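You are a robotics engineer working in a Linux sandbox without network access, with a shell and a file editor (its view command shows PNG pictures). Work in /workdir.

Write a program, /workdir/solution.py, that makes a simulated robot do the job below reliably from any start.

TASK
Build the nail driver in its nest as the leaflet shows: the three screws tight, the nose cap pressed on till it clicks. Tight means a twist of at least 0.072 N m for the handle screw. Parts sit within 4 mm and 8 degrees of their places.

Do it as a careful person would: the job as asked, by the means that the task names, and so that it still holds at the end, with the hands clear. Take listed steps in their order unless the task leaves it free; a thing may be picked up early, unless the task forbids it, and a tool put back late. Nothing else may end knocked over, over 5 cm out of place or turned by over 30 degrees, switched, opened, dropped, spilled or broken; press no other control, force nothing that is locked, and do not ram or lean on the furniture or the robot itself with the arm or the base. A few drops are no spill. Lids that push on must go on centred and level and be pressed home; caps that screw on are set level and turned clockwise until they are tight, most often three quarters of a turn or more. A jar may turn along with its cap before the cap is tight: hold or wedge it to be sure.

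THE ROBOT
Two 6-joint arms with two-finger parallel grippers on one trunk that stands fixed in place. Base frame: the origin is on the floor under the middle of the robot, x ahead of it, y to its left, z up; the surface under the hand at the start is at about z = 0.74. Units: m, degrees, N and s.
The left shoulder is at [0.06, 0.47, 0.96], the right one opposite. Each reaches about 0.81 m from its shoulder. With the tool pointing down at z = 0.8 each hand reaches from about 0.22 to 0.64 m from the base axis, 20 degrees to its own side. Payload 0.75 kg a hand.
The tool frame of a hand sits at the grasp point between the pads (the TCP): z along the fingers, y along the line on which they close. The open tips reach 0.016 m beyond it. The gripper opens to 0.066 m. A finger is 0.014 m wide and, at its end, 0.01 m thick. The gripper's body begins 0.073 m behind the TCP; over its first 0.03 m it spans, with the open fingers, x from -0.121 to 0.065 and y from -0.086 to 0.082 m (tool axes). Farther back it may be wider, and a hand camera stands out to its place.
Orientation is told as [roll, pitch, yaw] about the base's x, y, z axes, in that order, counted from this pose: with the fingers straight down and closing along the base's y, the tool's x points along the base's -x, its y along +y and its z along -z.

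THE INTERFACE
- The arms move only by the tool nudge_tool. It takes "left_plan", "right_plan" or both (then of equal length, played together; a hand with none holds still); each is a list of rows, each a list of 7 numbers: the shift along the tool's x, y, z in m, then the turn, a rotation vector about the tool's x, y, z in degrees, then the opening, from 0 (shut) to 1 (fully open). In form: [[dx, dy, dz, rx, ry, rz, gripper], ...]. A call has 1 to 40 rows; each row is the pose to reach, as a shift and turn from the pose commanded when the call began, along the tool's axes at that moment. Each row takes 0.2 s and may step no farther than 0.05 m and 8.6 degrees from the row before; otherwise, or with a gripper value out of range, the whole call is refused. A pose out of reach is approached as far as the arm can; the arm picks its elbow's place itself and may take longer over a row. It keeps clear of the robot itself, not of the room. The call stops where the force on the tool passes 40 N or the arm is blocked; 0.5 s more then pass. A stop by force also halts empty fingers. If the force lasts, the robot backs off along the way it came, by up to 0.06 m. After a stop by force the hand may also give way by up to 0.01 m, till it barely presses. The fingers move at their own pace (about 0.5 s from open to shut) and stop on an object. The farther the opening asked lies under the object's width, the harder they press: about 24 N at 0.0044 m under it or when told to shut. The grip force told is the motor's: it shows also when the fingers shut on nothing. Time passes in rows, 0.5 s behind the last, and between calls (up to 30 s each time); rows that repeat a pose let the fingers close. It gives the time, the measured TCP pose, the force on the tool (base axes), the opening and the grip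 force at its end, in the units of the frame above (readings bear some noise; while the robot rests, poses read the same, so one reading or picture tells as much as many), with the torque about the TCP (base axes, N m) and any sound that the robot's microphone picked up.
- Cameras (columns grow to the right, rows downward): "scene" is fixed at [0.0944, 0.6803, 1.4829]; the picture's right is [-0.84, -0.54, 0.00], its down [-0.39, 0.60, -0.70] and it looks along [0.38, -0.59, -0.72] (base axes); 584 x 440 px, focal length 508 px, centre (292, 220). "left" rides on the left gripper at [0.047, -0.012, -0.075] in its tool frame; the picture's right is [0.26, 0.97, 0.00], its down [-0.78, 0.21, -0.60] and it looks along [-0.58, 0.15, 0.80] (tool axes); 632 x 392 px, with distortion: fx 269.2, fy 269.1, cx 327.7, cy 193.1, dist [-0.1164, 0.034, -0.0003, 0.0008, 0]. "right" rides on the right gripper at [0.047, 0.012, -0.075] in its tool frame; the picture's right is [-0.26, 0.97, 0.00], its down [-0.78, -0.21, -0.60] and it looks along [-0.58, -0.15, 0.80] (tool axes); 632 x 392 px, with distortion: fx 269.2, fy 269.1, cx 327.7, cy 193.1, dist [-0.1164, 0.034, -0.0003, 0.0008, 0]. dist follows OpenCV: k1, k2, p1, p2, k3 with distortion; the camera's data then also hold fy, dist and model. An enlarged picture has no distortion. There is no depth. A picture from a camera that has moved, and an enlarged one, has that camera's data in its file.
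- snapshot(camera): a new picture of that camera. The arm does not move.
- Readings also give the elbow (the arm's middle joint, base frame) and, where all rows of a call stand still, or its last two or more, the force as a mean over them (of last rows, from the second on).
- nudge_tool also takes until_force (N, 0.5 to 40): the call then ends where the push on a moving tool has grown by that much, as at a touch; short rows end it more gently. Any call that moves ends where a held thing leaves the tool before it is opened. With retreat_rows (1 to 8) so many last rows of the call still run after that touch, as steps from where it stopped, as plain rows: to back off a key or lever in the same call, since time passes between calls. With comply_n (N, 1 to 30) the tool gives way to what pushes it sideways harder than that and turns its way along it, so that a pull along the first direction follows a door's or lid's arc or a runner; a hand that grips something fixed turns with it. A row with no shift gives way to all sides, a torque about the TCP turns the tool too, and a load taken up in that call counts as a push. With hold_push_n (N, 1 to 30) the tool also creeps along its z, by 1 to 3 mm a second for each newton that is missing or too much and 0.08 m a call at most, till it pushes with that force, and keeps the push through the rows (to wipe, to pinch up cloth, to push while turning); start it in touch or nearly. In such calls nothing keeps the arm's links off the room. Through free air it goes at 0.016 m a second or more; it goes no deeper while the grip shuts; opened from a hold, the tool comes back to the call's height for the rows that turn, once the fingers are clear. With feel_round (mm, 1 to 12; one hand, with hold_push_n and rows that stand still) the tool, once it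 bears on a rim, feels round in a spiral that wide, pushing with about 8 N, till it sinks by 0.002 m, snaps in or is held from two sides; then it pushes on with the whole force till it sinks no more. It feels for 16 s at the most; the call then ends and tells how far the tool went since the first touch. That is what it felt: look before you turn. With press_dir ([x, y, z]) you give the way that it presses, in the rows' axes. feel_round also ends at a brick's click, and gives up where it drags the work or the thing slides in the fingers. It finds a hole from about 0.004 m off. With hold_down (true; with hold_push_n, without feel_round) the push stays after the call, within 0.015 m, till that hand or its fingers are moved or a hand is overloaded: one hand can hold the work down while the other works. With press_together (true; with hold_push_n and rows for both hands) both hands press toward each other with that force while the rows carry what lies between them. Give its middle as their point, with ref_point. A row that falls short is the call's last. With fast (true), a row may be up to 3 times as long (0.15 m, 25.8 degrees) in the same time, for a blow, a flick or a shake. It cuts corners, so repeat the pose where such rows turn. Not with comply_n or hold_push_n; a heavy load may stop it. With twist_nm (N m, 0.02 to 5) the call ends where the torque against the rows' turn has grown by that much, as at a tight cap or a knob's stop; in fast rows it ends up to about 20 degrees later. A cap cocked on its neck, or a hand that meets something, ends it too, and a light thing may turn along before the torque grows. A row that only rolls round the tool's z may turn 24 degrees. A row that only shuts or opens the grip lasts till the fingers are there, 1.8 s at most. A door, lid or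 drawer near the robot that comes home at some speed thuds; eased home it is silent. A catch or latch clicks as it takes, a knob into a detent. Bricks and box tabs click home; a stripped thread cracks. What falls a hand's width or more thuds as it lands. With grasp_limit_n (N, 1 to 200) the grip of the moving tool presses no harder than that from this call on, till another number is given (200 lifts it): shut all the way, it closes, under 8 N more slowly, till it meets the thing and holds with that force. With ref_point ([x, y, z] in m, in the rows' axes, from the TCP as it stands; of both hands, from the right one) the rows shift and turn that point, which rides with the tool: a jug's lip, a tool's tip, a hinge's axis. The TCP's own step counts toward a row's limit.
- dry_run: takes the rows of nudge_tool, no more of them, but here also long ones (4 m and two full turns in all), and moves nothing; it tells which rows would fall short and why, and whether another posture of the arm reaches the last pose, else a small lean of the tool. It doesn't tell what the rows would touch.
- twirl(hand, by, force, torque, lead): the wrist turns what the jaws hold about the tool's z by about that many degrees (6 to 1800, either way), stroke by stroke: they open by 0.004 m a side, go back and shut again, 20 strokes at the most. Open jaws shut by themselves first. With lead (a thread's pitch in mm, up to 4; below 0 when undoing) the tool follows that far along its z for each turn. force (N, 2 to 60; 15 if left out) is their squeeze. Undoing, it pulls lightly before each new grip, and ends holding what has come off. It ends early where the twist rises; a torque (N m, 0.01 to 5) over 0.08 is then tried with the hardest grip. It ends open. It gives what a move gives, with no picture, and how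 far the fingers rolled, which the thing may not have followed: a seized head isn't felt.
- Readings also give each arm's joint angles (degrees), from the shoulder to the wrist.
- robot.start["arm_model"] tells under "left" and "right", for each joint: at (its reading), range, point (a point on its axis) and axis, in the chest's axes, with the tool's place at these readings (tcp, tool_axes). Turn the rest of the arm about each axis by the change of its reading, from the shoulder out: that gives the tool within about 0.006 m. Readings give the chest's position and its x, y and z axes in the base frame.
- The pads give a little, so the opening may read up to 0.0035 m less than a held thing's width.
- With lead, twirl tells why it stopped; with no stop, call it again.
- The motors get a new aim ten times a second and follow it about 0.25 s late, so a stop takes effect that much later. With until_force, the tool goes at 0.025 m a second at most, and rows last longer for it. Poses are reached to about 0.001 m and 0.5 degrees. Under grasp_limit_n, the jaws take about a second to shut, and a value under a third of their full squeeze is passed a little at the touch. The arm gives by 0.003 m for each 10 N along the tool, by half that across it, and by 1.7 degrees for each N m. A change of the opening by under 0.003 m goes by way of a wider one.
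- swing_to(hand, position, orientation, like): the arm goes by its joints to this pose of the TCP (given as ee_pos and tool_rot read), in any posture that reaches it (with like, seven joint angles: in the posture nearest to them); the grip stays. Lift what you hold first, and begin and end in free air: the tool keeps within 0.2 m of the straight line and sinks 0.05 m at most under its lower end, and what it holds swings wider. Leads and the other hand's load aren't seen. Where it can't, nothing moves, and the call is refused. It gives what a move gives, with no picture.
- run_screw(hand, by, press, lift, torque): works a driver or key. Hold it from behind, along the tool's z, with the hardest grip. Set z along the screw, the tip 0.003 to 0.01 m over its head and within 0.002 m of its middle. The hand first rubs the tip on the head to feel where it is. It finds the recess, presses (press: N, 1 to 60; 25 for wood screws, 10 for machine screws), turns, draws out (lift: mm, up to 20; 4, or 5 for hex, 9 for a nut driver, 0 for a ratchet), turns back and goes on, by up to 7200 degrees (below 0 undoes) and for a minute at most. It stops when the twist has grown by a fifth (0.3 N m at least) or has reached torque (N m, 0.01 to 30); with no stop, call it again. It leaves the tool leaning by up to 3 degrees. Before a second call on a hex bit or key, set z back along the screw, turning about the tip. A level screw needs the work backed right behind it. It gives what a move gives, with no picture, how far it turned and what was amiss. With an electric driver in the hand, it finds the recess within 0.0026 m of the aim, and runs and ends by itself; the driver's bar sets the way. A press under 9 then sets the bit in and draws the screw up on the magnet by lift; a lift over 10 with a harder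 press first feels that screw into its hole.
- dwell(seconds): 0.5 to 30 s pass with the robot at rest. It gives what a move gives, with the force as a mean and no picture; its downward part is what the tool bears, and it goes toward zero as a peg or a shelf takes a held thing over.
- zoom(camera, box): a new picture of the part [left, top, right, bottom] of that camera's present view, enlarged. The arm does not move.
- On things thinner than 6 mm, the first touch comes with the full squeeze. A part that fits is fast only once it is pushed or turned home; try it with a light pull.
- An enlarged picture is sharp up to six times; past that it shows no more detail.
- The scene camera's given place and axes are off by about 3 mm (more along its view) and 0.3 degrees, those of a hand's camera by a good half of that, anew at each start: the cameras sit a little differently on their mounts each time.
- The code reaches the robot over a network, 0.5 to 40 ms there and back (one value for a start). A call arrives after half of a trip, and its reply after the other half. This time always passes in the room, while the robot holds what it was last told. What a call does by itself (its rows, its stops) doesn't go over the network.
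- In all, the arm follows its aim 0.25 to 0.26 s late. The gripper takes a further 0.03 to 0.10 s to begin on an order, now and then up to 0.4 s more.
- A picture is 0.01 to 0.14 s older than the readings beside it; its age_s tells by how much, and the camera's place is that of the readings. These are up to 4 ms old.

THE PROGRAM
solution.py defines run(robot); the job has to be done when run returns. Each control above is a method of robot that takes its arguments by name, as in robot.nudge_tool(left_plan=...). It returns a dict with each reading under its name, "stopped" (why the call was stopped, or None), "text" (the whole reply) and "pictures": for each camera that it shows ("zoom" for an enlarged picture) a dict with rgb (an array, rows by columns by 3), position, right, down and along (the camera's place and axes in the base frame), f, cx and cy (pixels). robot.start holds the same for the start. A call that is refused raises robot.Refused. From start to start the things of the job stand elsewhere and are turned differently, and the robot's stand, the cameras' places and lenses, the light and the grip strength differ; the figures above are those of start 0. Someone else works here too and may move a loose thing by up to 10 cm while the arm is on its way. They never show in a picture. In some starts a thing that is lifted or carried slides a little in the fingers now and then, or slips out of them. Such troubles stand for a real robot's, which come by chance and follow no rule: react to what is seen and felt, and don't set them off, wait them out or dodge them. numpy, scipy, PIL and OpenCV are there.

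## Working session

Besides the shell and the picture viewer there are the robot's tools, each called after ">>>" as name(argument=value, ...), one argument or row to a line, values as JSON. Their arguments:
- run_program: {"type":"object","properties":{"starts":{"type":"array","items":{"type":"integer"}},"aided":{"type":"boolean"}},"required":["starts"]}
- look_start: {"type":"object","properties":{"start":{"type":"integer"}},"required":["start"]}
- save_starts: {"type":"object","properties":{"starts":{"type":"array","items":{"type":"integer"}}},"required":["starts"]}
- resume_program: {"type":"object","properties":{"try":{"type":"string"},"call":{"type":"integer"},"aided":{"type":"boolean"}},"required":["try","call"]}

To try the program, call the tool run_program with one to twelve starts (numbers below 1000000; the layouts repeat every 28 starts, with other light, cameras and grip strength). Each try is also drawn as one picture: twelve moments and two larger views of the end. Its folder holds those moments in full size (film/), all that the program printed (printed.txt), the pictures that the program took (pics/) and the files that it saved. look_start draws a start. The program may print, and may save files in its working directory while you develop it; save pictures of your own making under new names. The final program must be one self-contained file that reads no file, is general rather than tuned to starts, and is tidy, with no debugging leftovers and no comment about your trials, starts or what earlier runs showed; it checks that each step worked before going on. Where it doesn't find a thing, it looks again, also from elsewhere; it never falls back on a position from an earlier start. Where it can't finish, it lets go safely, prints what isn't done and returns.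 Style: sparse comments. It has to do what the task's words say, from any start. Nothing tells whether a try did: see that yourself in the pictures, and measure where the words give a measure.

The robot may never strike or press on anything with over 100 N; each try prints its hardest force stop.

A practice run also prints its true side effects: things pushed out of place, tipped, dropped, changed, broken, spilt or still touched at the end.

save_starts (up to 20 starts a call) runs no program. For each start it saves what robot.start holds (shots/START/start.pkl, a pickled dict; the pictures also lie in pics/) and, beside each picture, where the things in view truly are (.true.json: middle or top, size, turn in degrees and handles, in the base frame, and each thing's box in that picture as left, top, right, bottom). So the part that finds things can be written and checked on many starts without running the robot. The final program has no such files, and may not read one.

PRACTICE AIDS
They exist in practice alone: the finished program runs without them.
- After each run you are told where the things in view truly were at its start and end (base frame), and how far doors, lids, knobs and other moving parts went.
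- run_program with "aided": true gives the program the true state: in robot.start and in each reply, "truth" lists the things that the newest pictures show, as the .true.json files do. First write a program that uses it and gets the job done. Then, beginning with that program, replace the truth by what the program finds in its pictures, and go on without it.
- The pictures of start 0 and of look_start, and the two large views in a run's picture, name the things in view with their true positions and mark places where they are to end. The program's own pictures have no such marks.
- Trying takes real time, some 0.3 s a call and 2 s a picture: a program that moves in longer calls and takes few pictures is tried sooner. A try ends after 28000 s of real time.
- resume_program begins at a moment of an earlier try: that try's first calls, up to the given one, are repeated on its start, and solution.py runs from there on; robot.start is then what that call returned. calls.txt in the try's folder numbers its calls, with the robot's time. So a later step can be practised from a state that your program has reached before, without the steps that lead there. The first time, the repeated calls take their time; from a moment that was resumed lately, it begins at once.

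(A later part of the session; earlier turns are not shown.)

```bash
cd /workdir; cat src/c_view.py src/d_arm.py
```

```text
# ---------------------------------------------------------------- pictures

class View:
    """An undistorted picture, the camera's believed pose and what is known to block its sight."""

    def __init__(self, picture, pose, blockers=()):
        self.rgb = np.ascontiguousarray(picture['rgb'])
        self.soft = cv2.GaussianBlur(self.rgb.astype(np.float32), (0, 0), 0.7) + 10
        self.f, self.centre = picture['f'], np.array([picture['cx'], picture['cy']]) - 0.5
        self.size = np.array(self.rgb.shape[1::-1])
        self.pose = pose
        self.blockers = []
        for shape, T in blockers:
            uv = self.project(apply(T, shape.corners))
            self.blockers.append((shape, inv(T) @ pose, uv.min(axis=0) - 5, uv.max(axis=0) + 5))

    def pixels(self, P):
        """Pixels of points given in the camera's frame."""
        return self.centre + self.f * P[..., :2] / np.maximum(P[..., 2:], 1e-3)

    def project(self, P):
        return self.pixels(apply(inv(self.pose), P))

    def on_level(self, pixel, z):
        ray = np.r_[(pixel - self.centre) / self.f, 1] @ self.pose[:3, :3].T
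        return self.pose[:3, 3] + ray * (z - self.pose[2, 3]) / ray[2]

    def sample(self, pixels):
        pixels = np.float32(pixels)
        return cv2.remap(self.soft, pixels[..., 0], pixels[..., 1], cv2.INTER_LINEAR, borderMode=cv2.BORDER_REPLICATE)

    def free(self, P, subject=None):
        """Which points of the camera's frame are in the picture and not hidden by anything but the subject."""
        uv = self.pixels(P)
        ok = (P[:, 2] > 0.02) & (uv > 2).all(axis=1) & (uv < self.size - 3).all(axis=1)
        for shape, back, low, high in self.blockers:
            behind = ok & (uv > low).all(axis=1) & (uv < high).all(axis=1)
            if shape is not subject and behind.any():
                nearer = P[behind] - 5 * MM * unit(P[behind])
                ok[behind] = ~shape.hides(back[:3, 3], apply(back, nearer), 0.7 * MM)
        return ok

    def edges(self, shape, T, gap=5):
        """Edge points of the shape at T (camera's frame), their pixels, outward normals and looks."""
        step, rows = gap * np.clip(apply(T, shape.corners)[:, 2].mean(), 0.07, 3) / self.f, []
        for member, M in shape.members:
            line = member.edges(T @ M, step)
            line = line[self.free(apply(T @ M, line[:, :3]), member)]
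            rows.append(np.c_[apply(M, line[:, :3]), line[:, 3:6] @ M[:3, :3].T, line[:, 6:]])
        rows = np.vstack(rows)
        uv = self.pixels(apply(T, rows[:, :3]))
        along = unit(self.pixels(apply(T, rows[:, :3] + 1e-4 * rows[:, 3:6])) - uv)
        return rows[:, :3], uv, np.c_[-along[:, 1], along[:, 0]], rows[:, 6:]

    def strength(self, uv, normals, looks, offsets):
        """How well an edge shows at each offset along each normal."""
        at = uv[:, None] + offsets[..., None] * normals[:, None]
        inner, outer = self.sample(at - normals[:, None]), self.sample(at + normals[:, None])
        fall, light = np.log(inner / outer), (inner + outer).sum(axis=2)
        shown = np.where(looks.any(axis=1)[:, None], np.einsum('nkc,nc->nk', fall, looks), 0.5 * norm(fall, axis=2))
        return shown * light / light.mean(axis=1, keepdims=True)

    def fit(self, shape, pose, cov, reach=8, start=None):
        """Fits the shape's edges, with `pose` and `cov` as the prior.

        Gives the pose, its covariance and the share of the edges that were found.
        """
        prior, weight = inv(self.pose) @ pose, inv(cov)
        T = prior if start is None else inv(self.pose) @ start
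        for wide in np.geomspace(reach, 2.5, 6):
            P, uv, normals, looks = self.edges(shape, T)
            if len(P) < 8:
                return pose, cov, 0.0
            offsets = np.arange(-np.ceil(wide) - 1, np.ceil(wide) + 1.1, 0.5)
            s = self.strength(uv, normals, looks, offsets)
            before, peak, after = s[:, :-2], s[:, 1:-1], s[:, 2:]
            merit = np.sqrt(np.maximum(peak, 0)) * (peak >= before) * (peak > after)
            pick = np.arange(len(P)), np.argmax(merit * np.exp(-(offsets[1:-1] / wide) ** 2), axis=1)
            bend = np.maximum(2 * peak[pick] - before[pick] - after[pick], 1e-6)
            found = offsets[1:-1][pick[1]] + np.clip(0.25 * (after[pick] - before[pick]) / bend, -.5, .5)
            trust = np.clip((merit[pick] ** 2 - 0.02) / 0.08, 0, 1)
            goal = uv + found[:, None] * normals
            for _ in range(4):
                seen = apply(T, P)
                miss = np.sum((goal - self.pixels(seen)) * normals, axis=1)
                slope = np.c_[normals, -np.sum(normals * seen[:, :2], axis=1) / seen[:, 2]] * self.f / seen[:, 2:]
                slope = slope @ T[:3, :3]
                J = np.c_[slope, np.cross(P, slope)]
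                w = trust / (1 + (miss / (0.3 * wide)) ** 2) ** 2 / max(2.0, len(P) / 60)
                info = weight + J.T @ (w[:, None] * J)
                T = T @ twist(np.linalg.solve(info, J.T @ (w * miss) - weight @ untwist(inv(prior) @ T)))
        return self.pose @ T, inv(info), float(np.mean(trust * (abs(miss) < 1.3)))

    def search(self, shape, poses, reach):
        """Slides each pose across the picture by up to `reach` pixels; gives the best one and where it slid to."""
        blur = max(1.0, reach / 14)
        n = int(reach / blur)
        corners = np.clip(self.project(np.vstack([apply(T, shape.corners) for T in poses])), 0, self.size)
        near = 1 - 0.1 * np.sum((np.mgrid[-n:n + 1, -n:n + 1] / max(n, 1)) ** 2, axis=0)
        low = np.int32(np.clip(corners.min(axis=0) - reach - 4, 0, self.size - 8 * blur))
        high = np.int32(np.clip(corners.max(axis=0) + reach + 4, low + 8 * blur, self.size))
        crop = self.soft[low[1]:high[1], low[0]:high[0]]
        small = cv2.GaussianBlur(np.log(cv2.resize(crop, None, fx=1 / blur, fy=1 / blur, interpolation=cv2.INTER_AREA)), (0, 0), 0.8)
        slopes = np.array([cv2.split(cv2.Sobel(small, -1, *d, ksize=1, scale=-0.5)) for d in ((1, 0), (0, 1))])
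        slopes = np.pad(slopes, [(0, 0)] * 2 + [(n + 1, n + 2)] * 2)
        windows = np.lib.stride_tricks.sliding_window_view(slopes, (2 * n + 1,) * 2, (2, 3))
        results, gap = [], max(2.5 * blur, np.ptp(corners, axis=0).max() / 50)
        for pose in poses:
            T = inv(self.pose) @ pose
            P, uv, normals, looks = self.edges(shape, T, gap)
            u, v = (np.int32((uv - low + 0.5) / blur) + 1).T
            fall = np.einsum('dcnvu,nd->ncvu', windows[:, :, v, u], np.float32(normals))
            shown = np.einsum('ncvu,nc->nvu', fall, np.float32(looks))
            plain = ~looks.any(axis=1)
            shown[plain] = 0.5 * np.sqrt(np.einsum('ncvu,ncvu->nvu', fall[plain], fall[plain]))
            score = (shown / (abs(shown) + 0.08)).sum(axis=0) * near
            v, u = np.unravel_index(np.argmax(score), score.shape)
            T[:2, 3] += np.array([u - n, v - n]) * blur * (apply(T, P)[:, 2].mean() if len(P) else 0) / self.f
            results.append((score.max() / (len(uv) + 10), pose, self.pose @ T))
        return max(results, key=lambda r: r[0])[1:]

    def sees(self, shape, pose):
        """The share of the shape's edges that are in sight."""
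        T = inv(self.pose) @ pose
        if not self.free(apply(T, shape.corners), shape).any():
            return 0.0
        rows = shape.edges(T, np.ptp(shape.corners) / 20)
        return self.free(apply(T, rows[:, :3]), shape).sum() / max(len(rows), 1)

    def track(self, shape, poses, cov, reach):
        """Finds the shape within `reach` mm of one of these poses."""
        T = inv(self.pose) @ poses[0]
        depths = apply(T, self.edges(shape, T, 12)[0])[:, 2]
        pixels = reach * MM * self.f / max(depths.mean() if len(depths) else 0.2, 0.05)
        pose, start = self.search(shape, poses, pixels)
        return self.fit(shape, pose, cov, max(5, pixels / 8), start)

    def covered(self, solids):
        """The pixels that (solid, pose before the camera) pairs cover."""
        mask = np.zeros(self.rgb.shape[:2], np.float32)
        for solid, T in solids:
            seen = apply(T, solid.corners)
            if seen[:, 2].max() > 0.02:
                seen[:, 2] = np.maximum(seen[:, 2], 0.01)
                cv2.fillConvexPoly(mask, cv2.convexHull(np.int32(self.pixels(seen))), 1)
        return mask

    def clear(self):
        """The pixels that show nothing known, bare surfaces aside."""
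        known = [(solid, inv(back)) for shape, back, _, _ in self.blockers for solid in shape.solids[shape.surfaces:]]
        return 1 - cv2.dilate(self.covered(known), np.ones((7, 7)))

# ---------------------------------------------------------------- arms

UPPER, FORE, HAND, SPAN = np.array([0.06, 0, 0.3]), 0.3, 0.2, 66.0
STRETCH = 0.598
LOWEST = np.array([-170, -100, 5, -170, 12, -170]) * DEG
HIGHEST = np.array([170, 69, 172, 170, 122, 170]) * DEG
GIVE = np.array([0.2, 0.4, 0.22, 1.4, 0.6, 3.3])
NOTICED = np.array([0.05, 0.06, 0.1, 0.15, 0.12, 0.25]) * DEG
DOWN = np.diag([-1.0, 1, -1])


TIP = np.array([2.9, 0, 17.15])


def fingers(width):
    solids = []
    for s in (-1, 1):
        def cut(z, xs, ys):
            return [(x, s * (width / 2 + y), z) for x in xs for y in ys]
        solids += [Solid(cut(TIP[2], (-2.06, 7.93), (0.1, 1.94)) + cut(-20, (-15, 15.5), (3.6, 17.9)), DARK),
                   Solid(cut(-19, (-15, 15.5), (3, 17.9)) + cut(-38, (-22, 22), (4, 24))
                         + cut(-47, (-26, 29), (5, 24)) + cut(-73, (-26, 29), (5, 24)))]
    return Shape(solids)


PALM = Shape([block((-22, 22), (-86, 86), (-103, -72)), block((20, 66), (-24, 24), (-94, -69)),
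              Solid([(x, y, z) for x, z in ((-106, -94), (-121, -118), (-80, -142), (-30, -135), (-30, -85))
                     for y in (-26, 26)]),
              block((-34, 34), (-34, 34), (-235, -100))])
FINGER_POINTS = np.vstack([s.cloud(step * MM) for s, step in zip(fingers(0).solids, (2, 6, 2, 6))])
PALM_POINTS = PALM.cloud(12)
HAND_POINTS = np.vstack([PALM.cloud(22), fingers(SPAN).cloud(15)])
FOREARM_POINTS = Shape([block((-30, 30), (-30, 30), (-200, 30))]).cloud(15)


class Lost(Failed):
    """A part is not where it was thought to be, or has left the fingers."""


class Arm:
    """One arm. Its joints sag and stick, so each command leads the wanted angles by a learned amount."""

    def __init__(self, robot, name):
        self.robot, self.name = robot, name
        self.side = s = 1 if name == 'right' else -1
        self.shoulder = np.array([0.06, -s * 0.47, 0.96])
        axes = np.array([[-s * .2562, .9666, 0], [-.7756, -s * .2058, -.5966], [-.5767, -s * .1527, .8025]])
        self.mount = frame(rot(rotvec(axes.T)), (0.0471, s * 0.0126, -0.075))
        self.offsets = np.zeros(6)
        self.learned = np.zeros((3, 6))
        self.opening, self.load = SPAN, 0.0
        self.held = self.hold = self.held_width = None
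        self.aim = None
        self.read(robot.start)

    def read(self, reply):
        self.angles = np.delete(reply[self.name + '_joint angles'], 2) * DEG
        self.width = reply[self.name + '_grip_width'] / MM
        return reply

    @property
    def joints(self):
        return self.angles + self.offsets

    @property
    def pose(self):
        return self.forward(self.joints)

    def links(self, q):
        waist = rot(Z * self.side * q[0])
        fore = waist @ rot(Y * (q[1] + q[2]))
        return waist @ rot(Y * q[1]), fore, fore @ rot(Z * self.side * q[3]) @ rot(Y * q[4]) @ rot(Z * self.side * q[5])

    def forward(self, q):
        upper, fore, tool = self.links(q)
        return frame(tool, self.shoulder + upper @ UPPER + FORE * fore[:, 2] + HAND * tool[:, 2])

    def forearm(self, T):
        return frame(self.links(self.inverse(T))[1], T[:3, 3] - HAND * T[:3, 2])

    def body(self, T):
        """Points on the hand, the forearm and what is held."""
        return np.vstack([apply(T, HAND_POINTS), apply(self.forearm(T), FOREARM_POINTS)]
                         + ([apply(T @ self.hold, self.held.points)] if self.held else []))

    def stretch(self, T):
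        return norm(T[..., :3, 3] - HAND * T[..., :3, 2] - self.shoulder, axis=-1)

    def inverse(self, T):
        """The joint angles for a pose, or for the nearest one within reach."""
        wrist = T[:3, 3] - HAND * T[:3, 2] - self.shoulder
        upper, bend = norm(UPPER), np.arctan2(UPPER[0], UPPER[2])
        elbow = np.arccos((min(norm(wrist), STRETCH + 0.003) ** 2 - upper ** 2 - FORE ** 2) / (2 * upper * FORE))
        lift = np.arccos(unit(wrist)[2]) - np.arctan2(FORE * np.sin(elbow), upper + FORE * np.cos(elbow)) - bend
        waist = np.arctan2(wrist[1], wrist[0])
        M = (rot(Z * waist) @ rot(Y * (lift + elbow + bend))).T @ T[:3, :3]
        return np.array([self.side * waist, lift, elbow + bend, self.side * np.arctan2(M[1, 2], M[0, 2]),
                         np.arccos(np.clip(M[2, 2], -1, 1)), self.side * np.arctan2(M[2, 1], -M[2, 0])])

    def reaches(self, T, margin=0):
        if not 0.16 < self.stretch(T) < STRETCH:
            return False
        q = self.inverse(T) - self.offsets
        return bool((np.minimum(q - LOWEST, HIGHEST - q) > margin * DEG * np.array([1, 0.2, 1, 1, 1, 1])).all())

    def strain(self, T):
        """How awkward tool poses are; infinite out of reach."""
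        stretch, lean = self.stretch(T), np.arccos(np.clip(-T[..., 2, 2], -1, 1)) / DEG
        cost = (lean / 30) ** 2 + (np.maximum(stretch - 0.55, 0) / 0.04) ** 2
        return np.where((stretch < STRETCH - 0.005) & (lean < 70), cost, np.inf)

    def lead(self, q, way, force=np.zeros(3)):
        """How far the command must lie beyond the joints to move them this way (0: to stay) against a force."""
        upper, fore, tool = self.links(q)
        axes = np.array([self.side * Z, upper[:, 1], upper[:, 1], self.side * fore[:, 2],
                         fore @ rot(Z * self.side * q[3]) @ Y, self.side * tool[:, 2]])
        levers = HAND * tool[:, 2] + np.outer([1, 1, 1, 0, 0, 0], FORE * fore[:, 2])
        levers[:2] += upper @ UPPER
        torque = np.sum(axes * np.cross(levers, force + self.load * Z), axis=1)
        out = np.sin(q[1] + 0.2) - 0.7
        sag = np.r_[0, -1.42 - 1.1 * out, -0.25, 0.5 * axes[3:] @ np.cross(tool[:, 2], Z)]
        friction = np.array([0.16, 1.2 + 0.6 * out, 0.5, 0.17, 0.3, 0.3])
        return (sag + way * friction + GIVE * torque) * DEG + self.learned[np.int32(way), np.arange(6)]

    def settle(self):
        """Makes the commanded pose known, without moving."""
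        self.aim = self.angles + self.lead(self.joints, np.zeros(6))
        T = self.forward(self.aim)
        self.read(self.robot.swing_to(
            hand=self.name, position=T[:3, 3].tolist(),
            orientation=Rotation.from_matrix(T[:3, :3] @ DOWN).as_euler('xyz', degrees=True).tolist()))

    def play(self, aims, **options):
        """Sends commanded joint angles, as rows short enough for the robot."""
        steps, last = [], self.aim
        for q in aims:
            d = untwist(inv(self.forward(last)) @ self.forward(q))
            n = int(max(norm(d[:3]) / 0.045, norm(d[3:]) / (7.8 * DEG))) + 1
            steps += [last + (q - last) * (k + 1) / n for k in range(n)]
            last = q
        for first in range(0, len(steps), 40):
            back = inv(self.forward(self.aim))
            rows = [untwist(back @ self.forward(q)) for q in steps[first:first + 40]]
            plan = [[*d[:3], *d[3:] / DEG, self.opening / SPAN] for d in rows]
            reply = self.read(self.robot.nudge_tool(**{self.name + '_plan': plan}, **options))
            self.aim = steps[first:first + 40][-1]
            if reply['stopped'] or 'out of reach' in reply['text'] or 'would meet' in reply['text']:
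                log('STOP', reply['stopped'], reply['text'][-400:])
                self.settle()
                break
        if self.held and self.width < self.held_width - 3:
            part, self.held, self.load = self.held, None, 0.0
            raise Lost(part)
        return reply

    def follow(self, path, force=None, seconds=0.4, free=True):
        """Moves along a list of joint angles, ends with a push if asked, and rests with the joints unstrained."""
        aims, way, anchor = [], np.zeros(6), self.joints
        for q in path:
            moved = abs(q - anchor) > NOTICED
            way = np.where(moved, np.sign(q - anchor), way)
            if not aims:
                aims.append(anchor + self.lead(anchor, way))
            anchor = np.where(moved, q, anchor)
            aims.append(q + self.lead(q, way))
        if force is not None:
            aims += [q + self.lead(q, way, force * t) for t in (0.25, 0.5, 0.75, 1)]
        aims += aims[-1:] * round(seconds / 0.2) + [q + self.lead(q, np.zeros(6))]
        reply = self.play(np.array(aims) - self.offsets)
        if free and force is None and not reply['stopped']:
            miss = np.clip(q - self.joints, -0.5 * DEG, 0.5 * DEG) * abs(way)
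            self.learned[np.int32(way), np.arange(6)] += 0.25 * miss
            self.learned[0] = self.learned[1:].mean(axis=0)
        return reply

    def straight(self, goal, step=0.012, start=None):
        start = self.pose if start is None else start
        move, spin = goal[:3, 3] - start[:3, 3], rotvec(goal[:3, :3] @ start[:3, :3].T)
        n = int(max(norm(move) / step, norm(spin) / (5 * DEG))) + 1
        return [self.inverse(frame(rot(spin * t) @ start[:3, :3], start[:3, 3] + move * t))
                for t in np.arange(1, n + 1) / n]

    def sweep(self, goal, start=None):
        """A path by the joints, with the hand's height changing evenly."""
        start = self.pose if start is None else start
        a, b = self.inverse(start), self.inverse(goal)
        n = int(max(norm(goal[:3, 3] - start[:3, 3]) / 0.03, abs(b - a).max() / (6 * DEG))) + 1
        path = []
        for t in np.arange(1, n + 1) / n:
            T = self.forward(a + (b - a) * t)
            T[2, 3] = max(T[2, 3], start[2, 3] + (goal[2, 3] - start[2, 3]) * t)
            path.append(self.inverse(T))
        return path

    def miss(self, goal):
        """How far, in mm, the fingertips or the held part's leading point are from where this pose puts them."""
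        point = apply(self.hold, self.held.lead) if self.held else TIP * MM
        return (apply(goal, point) - apply(self.pose, point)) / MM

    def go(self, goal, within=None, step=0.012, free=True):
        """Goes straight to a pose; with `within` (mm), corrects until it is that near."""
        self.follow(self.straight(goal, step), free=free)
        for _ in range(4 if within else 0):
            if norm(self.miss(goal) * (1, 1, 0.6)) < within:
                break
            self.follow(self.straight(goal))

    def grip(self, opening, **options):
        self.opening = float(np.clip(opening, 0, SPAN))
        return self.play([self.aim] * 3, **options)

    def take(self, part, hold):
        self.held, self.hold, self.held_width, self.load = part, hold, self.width, part.weight

    def let_go(self, gap):
        self.held, self.load = None, 0.0
        self.grip(self.held_width + 2 + gap)

    def picture(self, box):
        return self.robot.zoom(camera=self.name, box=[int(v) for v in box])['pictures']['zoom']
```

```bash
cd /workdir; cat src/e_parts.py src/f_bench.py
```

```text
# ---------------------------------------------------------------- the things
# The nest's frame: x from the handle's rear to its nose, z up from the plate, the grip toward -y.

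HALF = 17
HOLES = [(9.3, -6), (132.1, -28), (25.3, -93.8)]
PEGS = [(9.3, 10), (117, -28)]
PINS = [(-5.4, 0), (30, 25.4), (120, 25.4), (155.4, 14.5), (155.4, -14.5), (85, -25.4), (3.6, -86), (46.4, -86)]
BOLTS = [(85, -105.5), (186.4, -105.5), (186.4, -51.5)]
POCKETS = [(41.1, 61.8), (66, 74.7), (79, 105.7), (109.8, 132.1), (136.3, 143)]
NEST = Shape([block((-17, 202.7), (-121.9, 36.1), (-1.2, -0.9), GREY), block((186.5, 199), (-15.5, 15.5), (0, 13))]
             + [lathe([(0, 4.8), (7, 4.8), (11.3, 2.9)], DARK, Z, (x, y, 0)) for x, y in PINS]
             + [lathe([(0, 7), (4, 7)], None, Z, (x, y, 0)) for x, y in BOLTS], surfaces=1)
BOARD = Shape([block((-120, 120), (-56, 56), (0, 8), ANY)]
              + [block((x - 5, x + 5), (14, 41), (8, 18)) for x in (-100, -24)]
              + [block((x - a, x + a), (y - b, y + b), (8, 11)) for x, y, a, b in (
                  (-83, -32, 22, 10), (-4, -32, 18, 10), (51, -32, 7, 11), (96, -32, 8, 7), (87, 27.5, 17, 11))], surfaces=1)
SOCKETS = [(-48, 0), (-8, 0), (32, 0)]
STAND = Shape([block((-74.7, 74.7), (-24, 24), (0, 21), ANY)], [Rim(circle((*at, 21.5), 3), look=DARK) for at in SOCKETS])
RACK = Shape([block((-38, 38), (-34.5, 126.5), (-6, 60), ANY),
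              lathe([(86, 12), (169, 15), (175, 14), (183, 10)], GOLD, Z, (0, 90, 0))])
LEAFLET = Shape([Solid([(x, y, z) for x, z in ((-1, 0), (154, 280), (200, 0)) for y in (-210, 210)])],
                [Rim([(45, 210, 85), (0, 210, 5), (0, -210, 5), (45, -210, 85)], (-.87, 0, .5), GREY, False)])


def shell(height, bevels):
    return [slab(xs, ys, (0, height), radii, bevels, RED) for xs, ys, radii in (
        ((0, 149.7), (-19.9, 19.9), (5.5, 4.5, 4.5, 5.5)), ((9, 41), (-104.7, 0), (7.3, 7.3, 0, 0)),
        ((109.7, 140.7), (-36.8, 0), (6.2, 6.2, 0, 0)))]


def pegged_half():
    sides = [[(18.2, 0), (18.2, 11.2), (32.9, 11.2), (32.9, 9.2), (41.1, 9.2)]]
    sides += [[(a, 9.2), (a, 16.8), (b, 16.8), (b, 9.2)] for a, b in POCKETS]
    lines = [np.array(line)[::-s] * (1, s) for line in sides for s in (1, -1)]
    slot = np.array([(41, 10.4), (37.9, 10.4), (37.9, 16.8), (29.1, 16.8), (29.1, 4.8), (12, 4.8)])
    lines.append(np.vstack([slot, slot[::-1] * (1, -1)]) + (0, -39.9))
    lines.append([(12.2, -83.6), (37.9, -83.6), (37.9, -59.9), (12.2, -59.9), (12.2, -83.6)])
    rims = [Rim(level(line, HALF), look=DARK, closed=False) for line in lines]
    rims += [Rim(circle((*at, HALF), 2.7), look=DARK) for at in HOLES]
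    pegs = [lathe([(HALF, 2.4), (HALF + 5, 2)], None, Z, (*at, 0)) for at in PEGS]
    return Shape(shell(HALF, (3, 0)) + pegs, rims, [block(xs, (-16.8, 16.8), (0, 7)) for xs in POCKETS])


CLOSED = Shape(shell(2 * HALF, (3, 3)), [Rim(circle((*at, 2 * HALF), 3.1), look=DARK) for at in HOLES])


def rod(look, *steps):
    """A turned part from (start, end, radius) steps."""
    return Shape([lathe([(a, r - 0.7), (a + 0.7, r), (b - 0.7, r), (b, r - 0.7)], look) for a, b, r in steps])


Grasp = namedtuple('Grasp', 'pose width cost')


def pinches(at, across, width, depth, cost=0.0, leans=range(-45, 46, 5)):
    """Grasps round a point, with the fingers' lowest corner `depth` mm below it."""
    grasps = []
    for y, lean in itertools.product((across, -across), leans):
        R = rot(y * lean * DEG) @ np.c_[np.cross(Z, y), y, -Z]
        slope = -R[2, 0]
        along = np.clip(7 * slope, -3.5, 3.5)
        p = at - R @ (TIP + along * X) - Z * (depth - slope * (5 * np.sign(slope) - along))
        grasps.append(Grasp(frame(R, p * MM), width, cost))
    return grasps


class Thing:
    """Something on the table; its pose is None while unknown."""

    def __init__(self, name, shape):
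        self.name, self.shape, self.pose = name, shape, None
        self.relief = None, []

    @property
    def middle(self):
        return apply(self.pose, self.shape.middle)


class Part(Thing):
    """A loose part. It belongs at `home`, gets there by `route` (mm along the nest and up) and may fall `drop` mm.

    It looks alike when turned about `axis`, if it has one.
    """

    def __init__(self, name, shape, home, grasps, route, drop=1.0, axis=None, weight=0.0, cradle=None):
        super().__init__(name, shape)
        self.home, self.grasps, self.route, self.drop = shift(*home), grasps, route, drop
        self.axis, self.weight, self.cradle = axis, weight, cradle
        self.spins = self.plays = np.array([np.eye(4)] if axis is None else [turn(axis, a) for a in range(0, 360, 5)])
        self.points, self.lead = shape.cloud(6), shape.middle
        self.fitted, self.cradled = False, cradle is not None
        self.look = next((s.look for s in shape.solids if s.look), DARK)
        self.rests = [(np.eye(4), range(0, 360, 12))]


def make_parts():
    def half(name, shape, z, route):
        grasps = pinches((58, 0, HALF), Y, 40, 10) + pinches((70, 0, HALF), Y, 40, 10, 0.1)
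        grasps += pinches((98, 0, HALF), Y, 40, 10, 0.8) + pinches((25, -66, HALF), X, 32, 10, 0.8)
        grasps += pinches((125, -8.5, HALF), Y, 57, 10, 3) + pinches((25, -98, HALF), X, 32, 10, 3)
        return Part(name, shape, (0, 0, z), grasps, route, weight=0.7)

    def round_part(name, shape, home, width, holds, route, drop, cradle, weight=0.0):
        grasps = sum((pinches((x, 0, 0), Y, width, depth, cost) for x, depth, cost in holds), [])
        return Part(name, shape, (*home, HALF), grasps, route, drop, X, weight, shift(*cradle))

    drilled = Shape(shell(HALF, (0, 3)), [Rim(circle((*at, HALF), 3.1), look=DARK) for at in HOLES])
    buffer = Shape([lathe([(-7, 9.8), (-5.8, 11), (5.8, 11), (7, 9.8)], GREY)])
    button = Shape([slab((-12, -5.5), (-15.7, 15.7), (-7, 7), [0.8] * 4, (0.5, 0.5), BLACK),
                    slab((-8, 11.3), (-9.8, 9.8), (-7, 7), [0.8] * 4, (0.5, 0.5), BLACK)])
    screw = Shape([lathe([(-25, 2), (-24.5, 2.5), (0, 2.5)], ANY, Z), lathe([(0, 4.5), (2, 4.5), (4, 3.6)], ANY, Z)],
                  [Rim(circle((0, 0, 4), 2.9))])
    cross = np.vstack([apply(turn(Z, a), [(5.1, -1.2, 220), (5.1, 1.2, 220), (1.2, 1.2, 220)]) for a in (0, 90, 180, 270)])
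    pads = [Rim([(s * 20.5, s * y, z) for y, z in ((-13, 120.5), (13, 120.5), (13, 186), (-13, 186))], s * X, (.3, -.8, .2))
            for s in (1, -1)]
    driver = Shape([slab((-20.5, 20.5), (-20.5, 20.5), (110, 220), [5.3] * 4, (4, 5.4), GREEN),
                    block((-3.6, 3.6), (-30.5, -10), (97.3, 104.3), RED), lathe([(86, 12), (110, 15)], None, Z),
                    lathe([(0, 1), (5, 3), (86, 3)], None, Z)], [Rim(cross, look=LIGHT), *pads])
    screw_grasps = pinches((0, 0, 1), Y, 9, 4, 0, range(-45, 1, 5))
    parts = [
        half('pegged half', pegged_half(), 0, [(0, 14), (0, 5), (0, -1)]),
        round_part('tube', rod(GREY, (-67.5, 24, 8.5), (-55.7, -50.1, 12.9), (0, 67.5, 6.8)), (192.5, 0), 17,
               [(-18, 5, 0), (-12, 5, 0.1), (0, 5, 0.5), (14, 5, 1)], [(0, 14), (0, 0)], 2, (-37.5, 27.5, 22), 1.3),
        round_part('buffer', buffer, (25.5, 0), 22, [(0, 2, 0)], [(2, 13), (2, 7), (-1, 7), (-0.5, 2)], 6.5, (51, -32, 19)),
        round_part('ram', rod(GOLD, (-26.5, 17.4, 8.75), (0, 26.5, 3.8)), (97, 0), 17.5,
               [(-4, 4.5, 0), (-4, 2.5, 0.3), (-9, 3, 0.6), (1, 3, 0.6)], [(-5, 12), (-5, 0), (2, 0)], 6, (-78, -32, 17), 0.9),
        round_part('ram spring', Spring(36.8, 8.8, 0.74, 7), (51.7, 0), 18,
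               [(0, 4.5, 0), (0, 2.5, 0.3), (-4, 3, 0.5), (4, 3, 0.5)], [(0, 21), (0, 13), (0, 0)], 6, (-4, -32, 17)),
        round_part('button spring', Spring(16.3, 4.4, 0.5, 6), (21.3, -39.9), 9, [(0, 1, 0)], [(2.5, 8), (2.5, 1.5), (-1, 1.5)], 4, (96, -32, 12.5)),
        Part('button', button, (42.8, -39.9, HALF),
             pinches((5, 0, 7), Y, 20, 6) + pinches((3, 0, 7), Y, 20, 5, 0.2) + pinches((-9, 0, 7), Y, 32, 5, 0.6),
             [(4, 15), (4, 9), (0, 9), (0, 0)], 2),
        half('drilled half', drilled, HALF, [(0, 16), (0, 8), (0, 2), (0, -1)]),
        *[Part('screw', screw, (*at, 2 * HALF), screw_grasps, [(0, 28), (0, 21.5), (0, 11)], 12, Z) for at in HOLES],
        round_part('cap', rod(GREY, (-17, 17, 11)), (258, 0), 22, [(4, 5, 0)], [], 1, (87, 27.5, 19)),
        Part('driver', driver, (0, 0, 0), sum((pinches((0, 0, 168), way, 41, 4, 0, range(-65, 66, 5)) for way in (X, Y)), []), [], weight=2.5),
    ]
    parts[-1].plays, parts[-1].lead = parts[-3].spins, np.zeros(3)
    for part in parts:
        if part.name == 'screw':
            part.lead = -25 * MM * Z
            part.rests = [(np.eye(4), [0]), (turn(Y, 85.5), range(0, 360, 20))]
    return parts

# ---------------------------------------------------------------- the bench

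MAP_CORNER, MAP_SIZE = np.array([0.0, -0.8]), np.array([1000, 1600])
WIDENINGS = 1, 3, 21
SIGHT = unit(np.array([-0.4, 0, 0.92]))
Shot = namedtuple('Shot', 'arm angles width picture')


def raised(T, mm, way=Z):
    return frame(p=way * mm * MM) @ T


def unsure(view, pose, move, tilt):
    """The covariance of a pose, as it seems from a camera whose own is known to so many mm and degrees."""
    return carried(inv(view.pose) @ pose, spread(move, tilt))


def loose(shape, pose, move, spin):
    """The covariance of the pose of a thing that may have slid by so many mm and turned by so many degrees."""
    return carried(frame(p=-apply(pose, shape.middle)) @ pose, spread([move, move, 0.2], [0.2, 0.2, spin]))


def turned(shape, pose, angles):
    middle = apply(pose, shape.middle)
    return [flat(*middle, a * DEG) @ frame(p=-middle) @ pose for a in angles]


def rested(shape, pose, seen):
    """The pose, slid and turned about the upright to where the shape was seen."""
    a, b = apply(pose, shape.middle), apply(seen, shape.middle)
    return flat(b[0], b[1], a[2], heading(seen @ inv(pose))) @ frame(p=-a) @ pose


def relief(thing):
    """The thing's heights on a grid of 1 mm: the grid's window, and the heights in it at each widening."""
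    if thing.relief[0] is not thing.pose:
        corners = (apply(thing.pose, thing.shape.corners)[:, :2] - MAP_CORNER) / MM
        low = np.clip(np.int32(corners.min(axis=0)) - 11, 0, MAP_SIZE - 1)
        high = np.clip(np.int32(corners.max(axis=0)) + 13, 1, MAP_SIZE)
        window = slice(low[0], high[0]), slice(low[1], high[1])
        xy = np.moveaxis(np.mgrid[window], 0, -1) * MM + MAP_CORNER
        heights = np.max([s.top(thing.pose, xy) for s in thing.shape.solids], axis=0)
        for hollow in thing.shape.hollows:
            floor = hollow.top(thing.pose, xy)
            heights = np.where(floor > 0, floor, heights)
        thing.relief = thing.pose, (window, [cv2.dilate(np.float32(heights), np.ones((n, n))) for n in WIDENINGS])
    return thing.relief[1]


class Terrain:
    """How high things stand over the table, as they are and widened for safety."""

    def __init__(self, things, floor):
        self.floor = floor
        self.exact, self.near, self.wide = maps = np.full((3, *MAP_SIZE), TABLE, np.float32)
        maps[:, :150, 570:1030] = 1.4
        for (rows, columns), heights in (relief(t) for t in things if t.pose is not None):
            maps[:, rows, columns] = np.maximum(maps[:, rows, columns], heights)

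    @staticmethod
    def at(heights, P):
        cells = np.clip(np.int32((P[..., :2] - MAP_CORNER) / MM + 0.5), 0, MAP_SIZE - 1)
        return heights[cells[..., 0], cells[..., 1]]

    def sunk(self, heights, T, points):
        """How many mm the points must rise to be clear."""
        P = apply(T, points)
        return (self.at(heights, P) - P[:, 2]).max() / MM

    def finger_lift(self, T, width, heights=None):
        points = FINGER_POINTS + np.sign(FINGER_POINTS[:, 1:2]) * Y * width / 2 * MM
        return self.sunk(self.near if heights is None else heights, T, points)

    def body_lift(self, arm, T):
        return max(self.sunk(self.wide, T, PALM_POINTS) + 3, self.sunk(self.wide, arm.forearm(T), FOREARM_POINTS) + 10)

    def flight_lift(self, arm, T):
        """How far the hand, with what it holds, must rise to move about freely."""
        lifts = [self.body_lift(arm, T) + 8, self.finger_lift(T, arm.opening if arm.held is None else arm.width, self.wide) + 12,
                 (self.floor - apply(T, TIP * MM)[2]) / MM + 8]
        if arm.held:
            lifts += [self.sunk(self.wide, T @ arm.hold, arm.held.points) + 12,
                      (self.floor - apply(T @ arm.hold, arm.held.points)[:, 2].min()) / MM + 4]
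        return max(lifts)


class Bench:
    """Both arms and all that is known of the table."""

    def __init__(self, robot):
        self.robot = robot
        self.arms = self.left, self.right = Arm(robot, 'left'), Arm(robot, 'right')
        self.nest, self.board, self.stand = Thing('nest', NEST), Thing('board', BOARD), Thing('screw stand', STAND)
        self.rack, self.leaflet = Thing('screwdriver block', RACK), Thing('leaflet', LEAFLET)
        self.parts = make_parts()
        self.things = [self.nest, self.board, self.stand, self.rack, self.leaflet, *self.parts]
        self.shots, self.sightings = [], []
        self.active, self.watcher, self.floor, self.edge = None, None, 1.01, 0.0
        self.random = np.random.default_rng(0)

    def part(self, name):
        return next(t for t in self.things if t.name == name)

    def terrain(self, *without):
        return Terrain([t for t in self.things if t not in without], self.floor)

    def on_table(self, xy):
        """Whether places lie on this station's part of the table."""
        if self.nest.pose is None:
            return xy[..., 0] > self.edge
        return (xy[..., 0] > self.edge + 0.006) & (abs(xy[..., 1] - self.nest.middle[1] + 0.035) < 0.47)

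    def other(self, arm):
        return self.left if arm is self.right else self.right

    def way(self, arm, goal):
        """A path up, over and down to a pose, no higher than it must be."""
        terrain, start = self.terrain(), arm.pose
        ups = np.maximum([terrain.flight_lift(arm, T) for T in (start, goal)], 0)
        for _ in range(12):
            a, b = raised(start, ups[0]), raised(goal, ups[1])
            path = arm.sweep(b, a)
            lifts = [terrain.flight_lift(arm, arm.forward(q)) for q in path]
            if max(lifts) < 2:
                break
            worst = arm.forward(path[np.argmax(lifts)])[2, 3] + max(lifts) * MM
            ups = np.maximum(ups, (worst - np.array([start[2, 3], goal[2, 3]])) / MM + 2)
        else:
            raise Failed('no free way for the %s arm' % arm.name)
        if ups[0] > 2:
            path = arm.straight(a, 0.025) + [arm.inverse(a)] + path
        if ups[1] > 2:
            path += path[-1:] * 2 + arm.straight(goal, 0.02, b)
        return path

    def travel(self, arm, goal):
        if self.active not in (None, arm):
            self.park(self.active)
        self.active = arm
        arm.follow(self.way(arm, goal))

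    def park(self, arm):
        self.active = arm
        self.travel(arm, frame(DOWN, (0.3, -arm.side * 0.5, 1.1)))
        self.active = None

    def outlooks(self, arm, point, distance, count, lean):
        """Hand poses, drawn at random, from which the camera looks at a point."""
        leans = Rotation.from_rotvec(self.random.normal(size=(count, 3)) * (lean, lean, 0))
        turns = Rotation.from_rotvec(np.outer(self.random.uniform(-np.pi, np.pi, count), Z))
        poses = np.tile(np.eye(4), (count, 1, 1))
        poses[:, :3, :3] = R = (leans * turns).as_matrix() @ DOWN
        poses[:, :3, 3] = point - R @ (SIGHT * distance + arm.mount[:3, 3])
        return poses, R @ SIGHT, arm.strain(poses) - np.sum(R * arm.pose[:3, :3], axis=(1, 2)) / 4

    def vantage(self, arm, point, distance, choice=400):
        """A free pose from which the hand's camera looks down at a point; less choice gives more variety."""
        terrain = self.terrain()
        for _ in range(12):
            poses, sights, cost = self.outlooks(arm, point, distance, choice, 0.35)
            for k in np.argsort(cost + 20 * sights[:, 2])[:np.isfinite(cost).sum()]:
                if arm.reaches(poses[k], 12) and terrain.flight_lift(arm, poses[k]) < 0:
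                    return poses[k]
            distance *= 1.05
        return None

    def side_path(self, worker, points, tools):
        """A path for the free hand to where it sees the points from the side, with the worker at these poses."""
        arm, terrain, point = self.other(worker), self.terrain(), points.mean(axis=0)
        taken = cKDTree(np.vstack([worker.body(T) for T in tools]))
        own = unit(point - (tools[0] @ worker.mount)[:3, 3])
        blockers = [(shape, inv(tools[0])) for shape in (PALM, fingers(worker.width))]
        blockers += [(t.shape, inv(t.pose)) for t in self.things if t.pose is not None]
        draws = [(d, *self.outlooks(arm, point, d, 500, 0.55)) for d in (0.18, 0.21, 0.25, 0.3)]
        poses = np.vstack([draw[1] for draw in draws])
        cost = np.concatenate([strain / 3 + 4 * (sights @ own) ** 2 + ((sights[:, 2] + 0.5) / 0.2) ** 2 + 20 * d
                               for d, _, sights, strain in draws])

        def apart(T):
            return taken.query(arm.body(T), distance_upper_bound=0.04)[0].min() > 0.035

        for T in poses[np.argsort(cost)[:min(np.isfinite(cost).sum(), 400)]]:
            eye = apply(T, arm.mount[:3, 3])
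            if (arm.reaches(T, 10) and apart(T) and terrain.flight_lift(arm, T) < 0
                    and not any(shape.hides(apply(back, eye), apply(back, points), MM).any() for shape, back in blockers)):
                path = self.way(arm, T)
                if all(apart(arm.forward(q)) for q in path):
                    return path
        return None

    @contextmanager
    def watching(self, worker, points, tools):
        """Has the free hand watch the points for a while."""
        arm, path = self.other(worker), self.side_path(worker, points, tools)
        home, arm.opening = arm.joints, SPAN
        if path:
            arm.follow(path)
            self.watcher = arm
        try:
            yield
        finally:
            if path:
                self.watcher = None
                arm.follow(path[::-1] + [home])

    def shot(self, arm, points=None, margin=20):
        """A picture from a hand, enlarged round the points (with a margin in mm) if any are given."""
        camera = arm.pose @ arm.mount
        box = np.array([130, 0, 530, 248])
        if points is not None:
            P = apply(inv(camera), points)
            depth = max(np.median(P[:, 2]), 0.06)
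            uv = P[:, :2] / np.maximum(P[:, 2:], 0.02)
            r2 = np.minimum(np.sum(uv ** 2, axis=1, keepdims=True), 2)
            uv = np.clip(269 * uv * (1 - 0.116 * r2 + 0.034 * r2 ** 2) + (328, 193), 0, (632, 392))
            share = ((np.ptp(uv, axis=0) + 2 * margin * MM * 269 / depth) / (632, 392)).max()
            half = np.array([316, 196]) * np.clip(max(share, 0.05 / depth), 0.17, 0.9)
            middle = np.clip((uv.min(axis=0) + uv.max(axis=0)) / 2, half, (632, 392) - half)
            box = np.r_[middle - half, middle + half]
        return Shot(arm, arm.angles, arm.width, arm.picture(box))

    def view(self, arm, points, margin):
        return self.recall(self.shot(arm, points, margin))

    def recall(self, shot):
        """The view that a shot gives, with all that is known by now."""
        arm = shot.arm
        hand = arm.forward(shot.angles + arm.offsets)
        blockers = [(fingers(shot.width), hand)] + [(t.shape, t.pose) for t in self.things if t.pose is not None]
        blockers += [(a.held.shape, a.pose @ a.hold) for a in self.arms if a.held]
        if arm is self.watcher:
            worker = self.other(arm)
            blockers += [(fingers(worker.width), worker.pose), (PALM, worker.pose)]
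        return View(shot.picture, hand @ arm.mount, blockers)

    def find_fingers(self, arm, shots):
        """Corrects the camera's place on the hand by the open fingers, which alone stay sharp in the mean of the shots."""
        shots = [shot for shot in shots if shot.arm is arm]
        mean = np.uint8(np.mean([shot.picture['rgb'] for shot in shots], axis=0))
        view, shape = View({**shots[0].picture, 'rgb': mean}, arm.mount), fingers(np.median([shot.width for shot in shots]))
        cov = carried(inv(arm.mount), spread([2, 2, 4], 0.17))
        fits = [view.fit(shape, np.eye(4), cov, 6, view.search(shape, [shift(z=z)], 30)[1]) for z in range(-9, 10, 3)]
        T, _, share = max(fits, key=lambda fit: fit[2])
        log('fingers', arm.name, np.array([f[2] for f in fits]), untwist(T)[:3] / MM)
        if share > 0.6:
            arm.mount = inv(T) @ arm.mount

    def sight_nest(self, shot):
        """Looks for the nest in a shot, and calibrates on it if it shows well."""
        view, pose = self.recall(shot), self.nest.pose
        known = sum(s[0] is shot.arm for s in self.sightings)
        cov = unsure(view, pose, 10, 3)
        seen = view.track(NEST, turned(NEST, pose, range(-12, 13, 6) if known < 3 else [0]), cov, 50 if known < 3 else 20)[0]
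        seen, cov, share = view.fit(NEST, pose, cov, 4, seen)
        if share > 0.75:
            seen = inv(view.pose) @ seen
            weight = inv(np.linalg.cholesky(2 * cov + carried(seen, spread(0.6, 0.12))))
            self.sightings.append((shot.arm, shot.angles, seen, weight))
            self.calibrate()

    def calibrate(self):
        """Fits the joints' offsets and the nest's place to all sightings."""
        def place(x):
            return flat(*x[12:14], TABLE + PLATE, x[14])

        def misses(x):
            out = [x[:12] / np.tile([1.5, 1, 1, 3, 2, 4], 2) / DEG]
            for arm, angles, seen, weight in self.sightings:
                offsets = x[:6] if arm is self.left else x[6:12]
                miss = weight @ untwist(inv(arm.forward(angles + offsets) @ arm.mount @ seen) @ place(x))
                out.append(miss / (1 + miss @ miss / 30) ** 0.25)
            return np.concatenate(out)

        start = np.r_[self.left.offsets, self.right.offsets, self.nest.pose[:2, 3], heading(self.nest.pose)]
        x = least_squares(misses, start, x_scale=0.01, ftol=1e-3).x
        self.left.offsets, self.right.offsets, self.nest.pose = x[:6], x[6:12], place(x)
```

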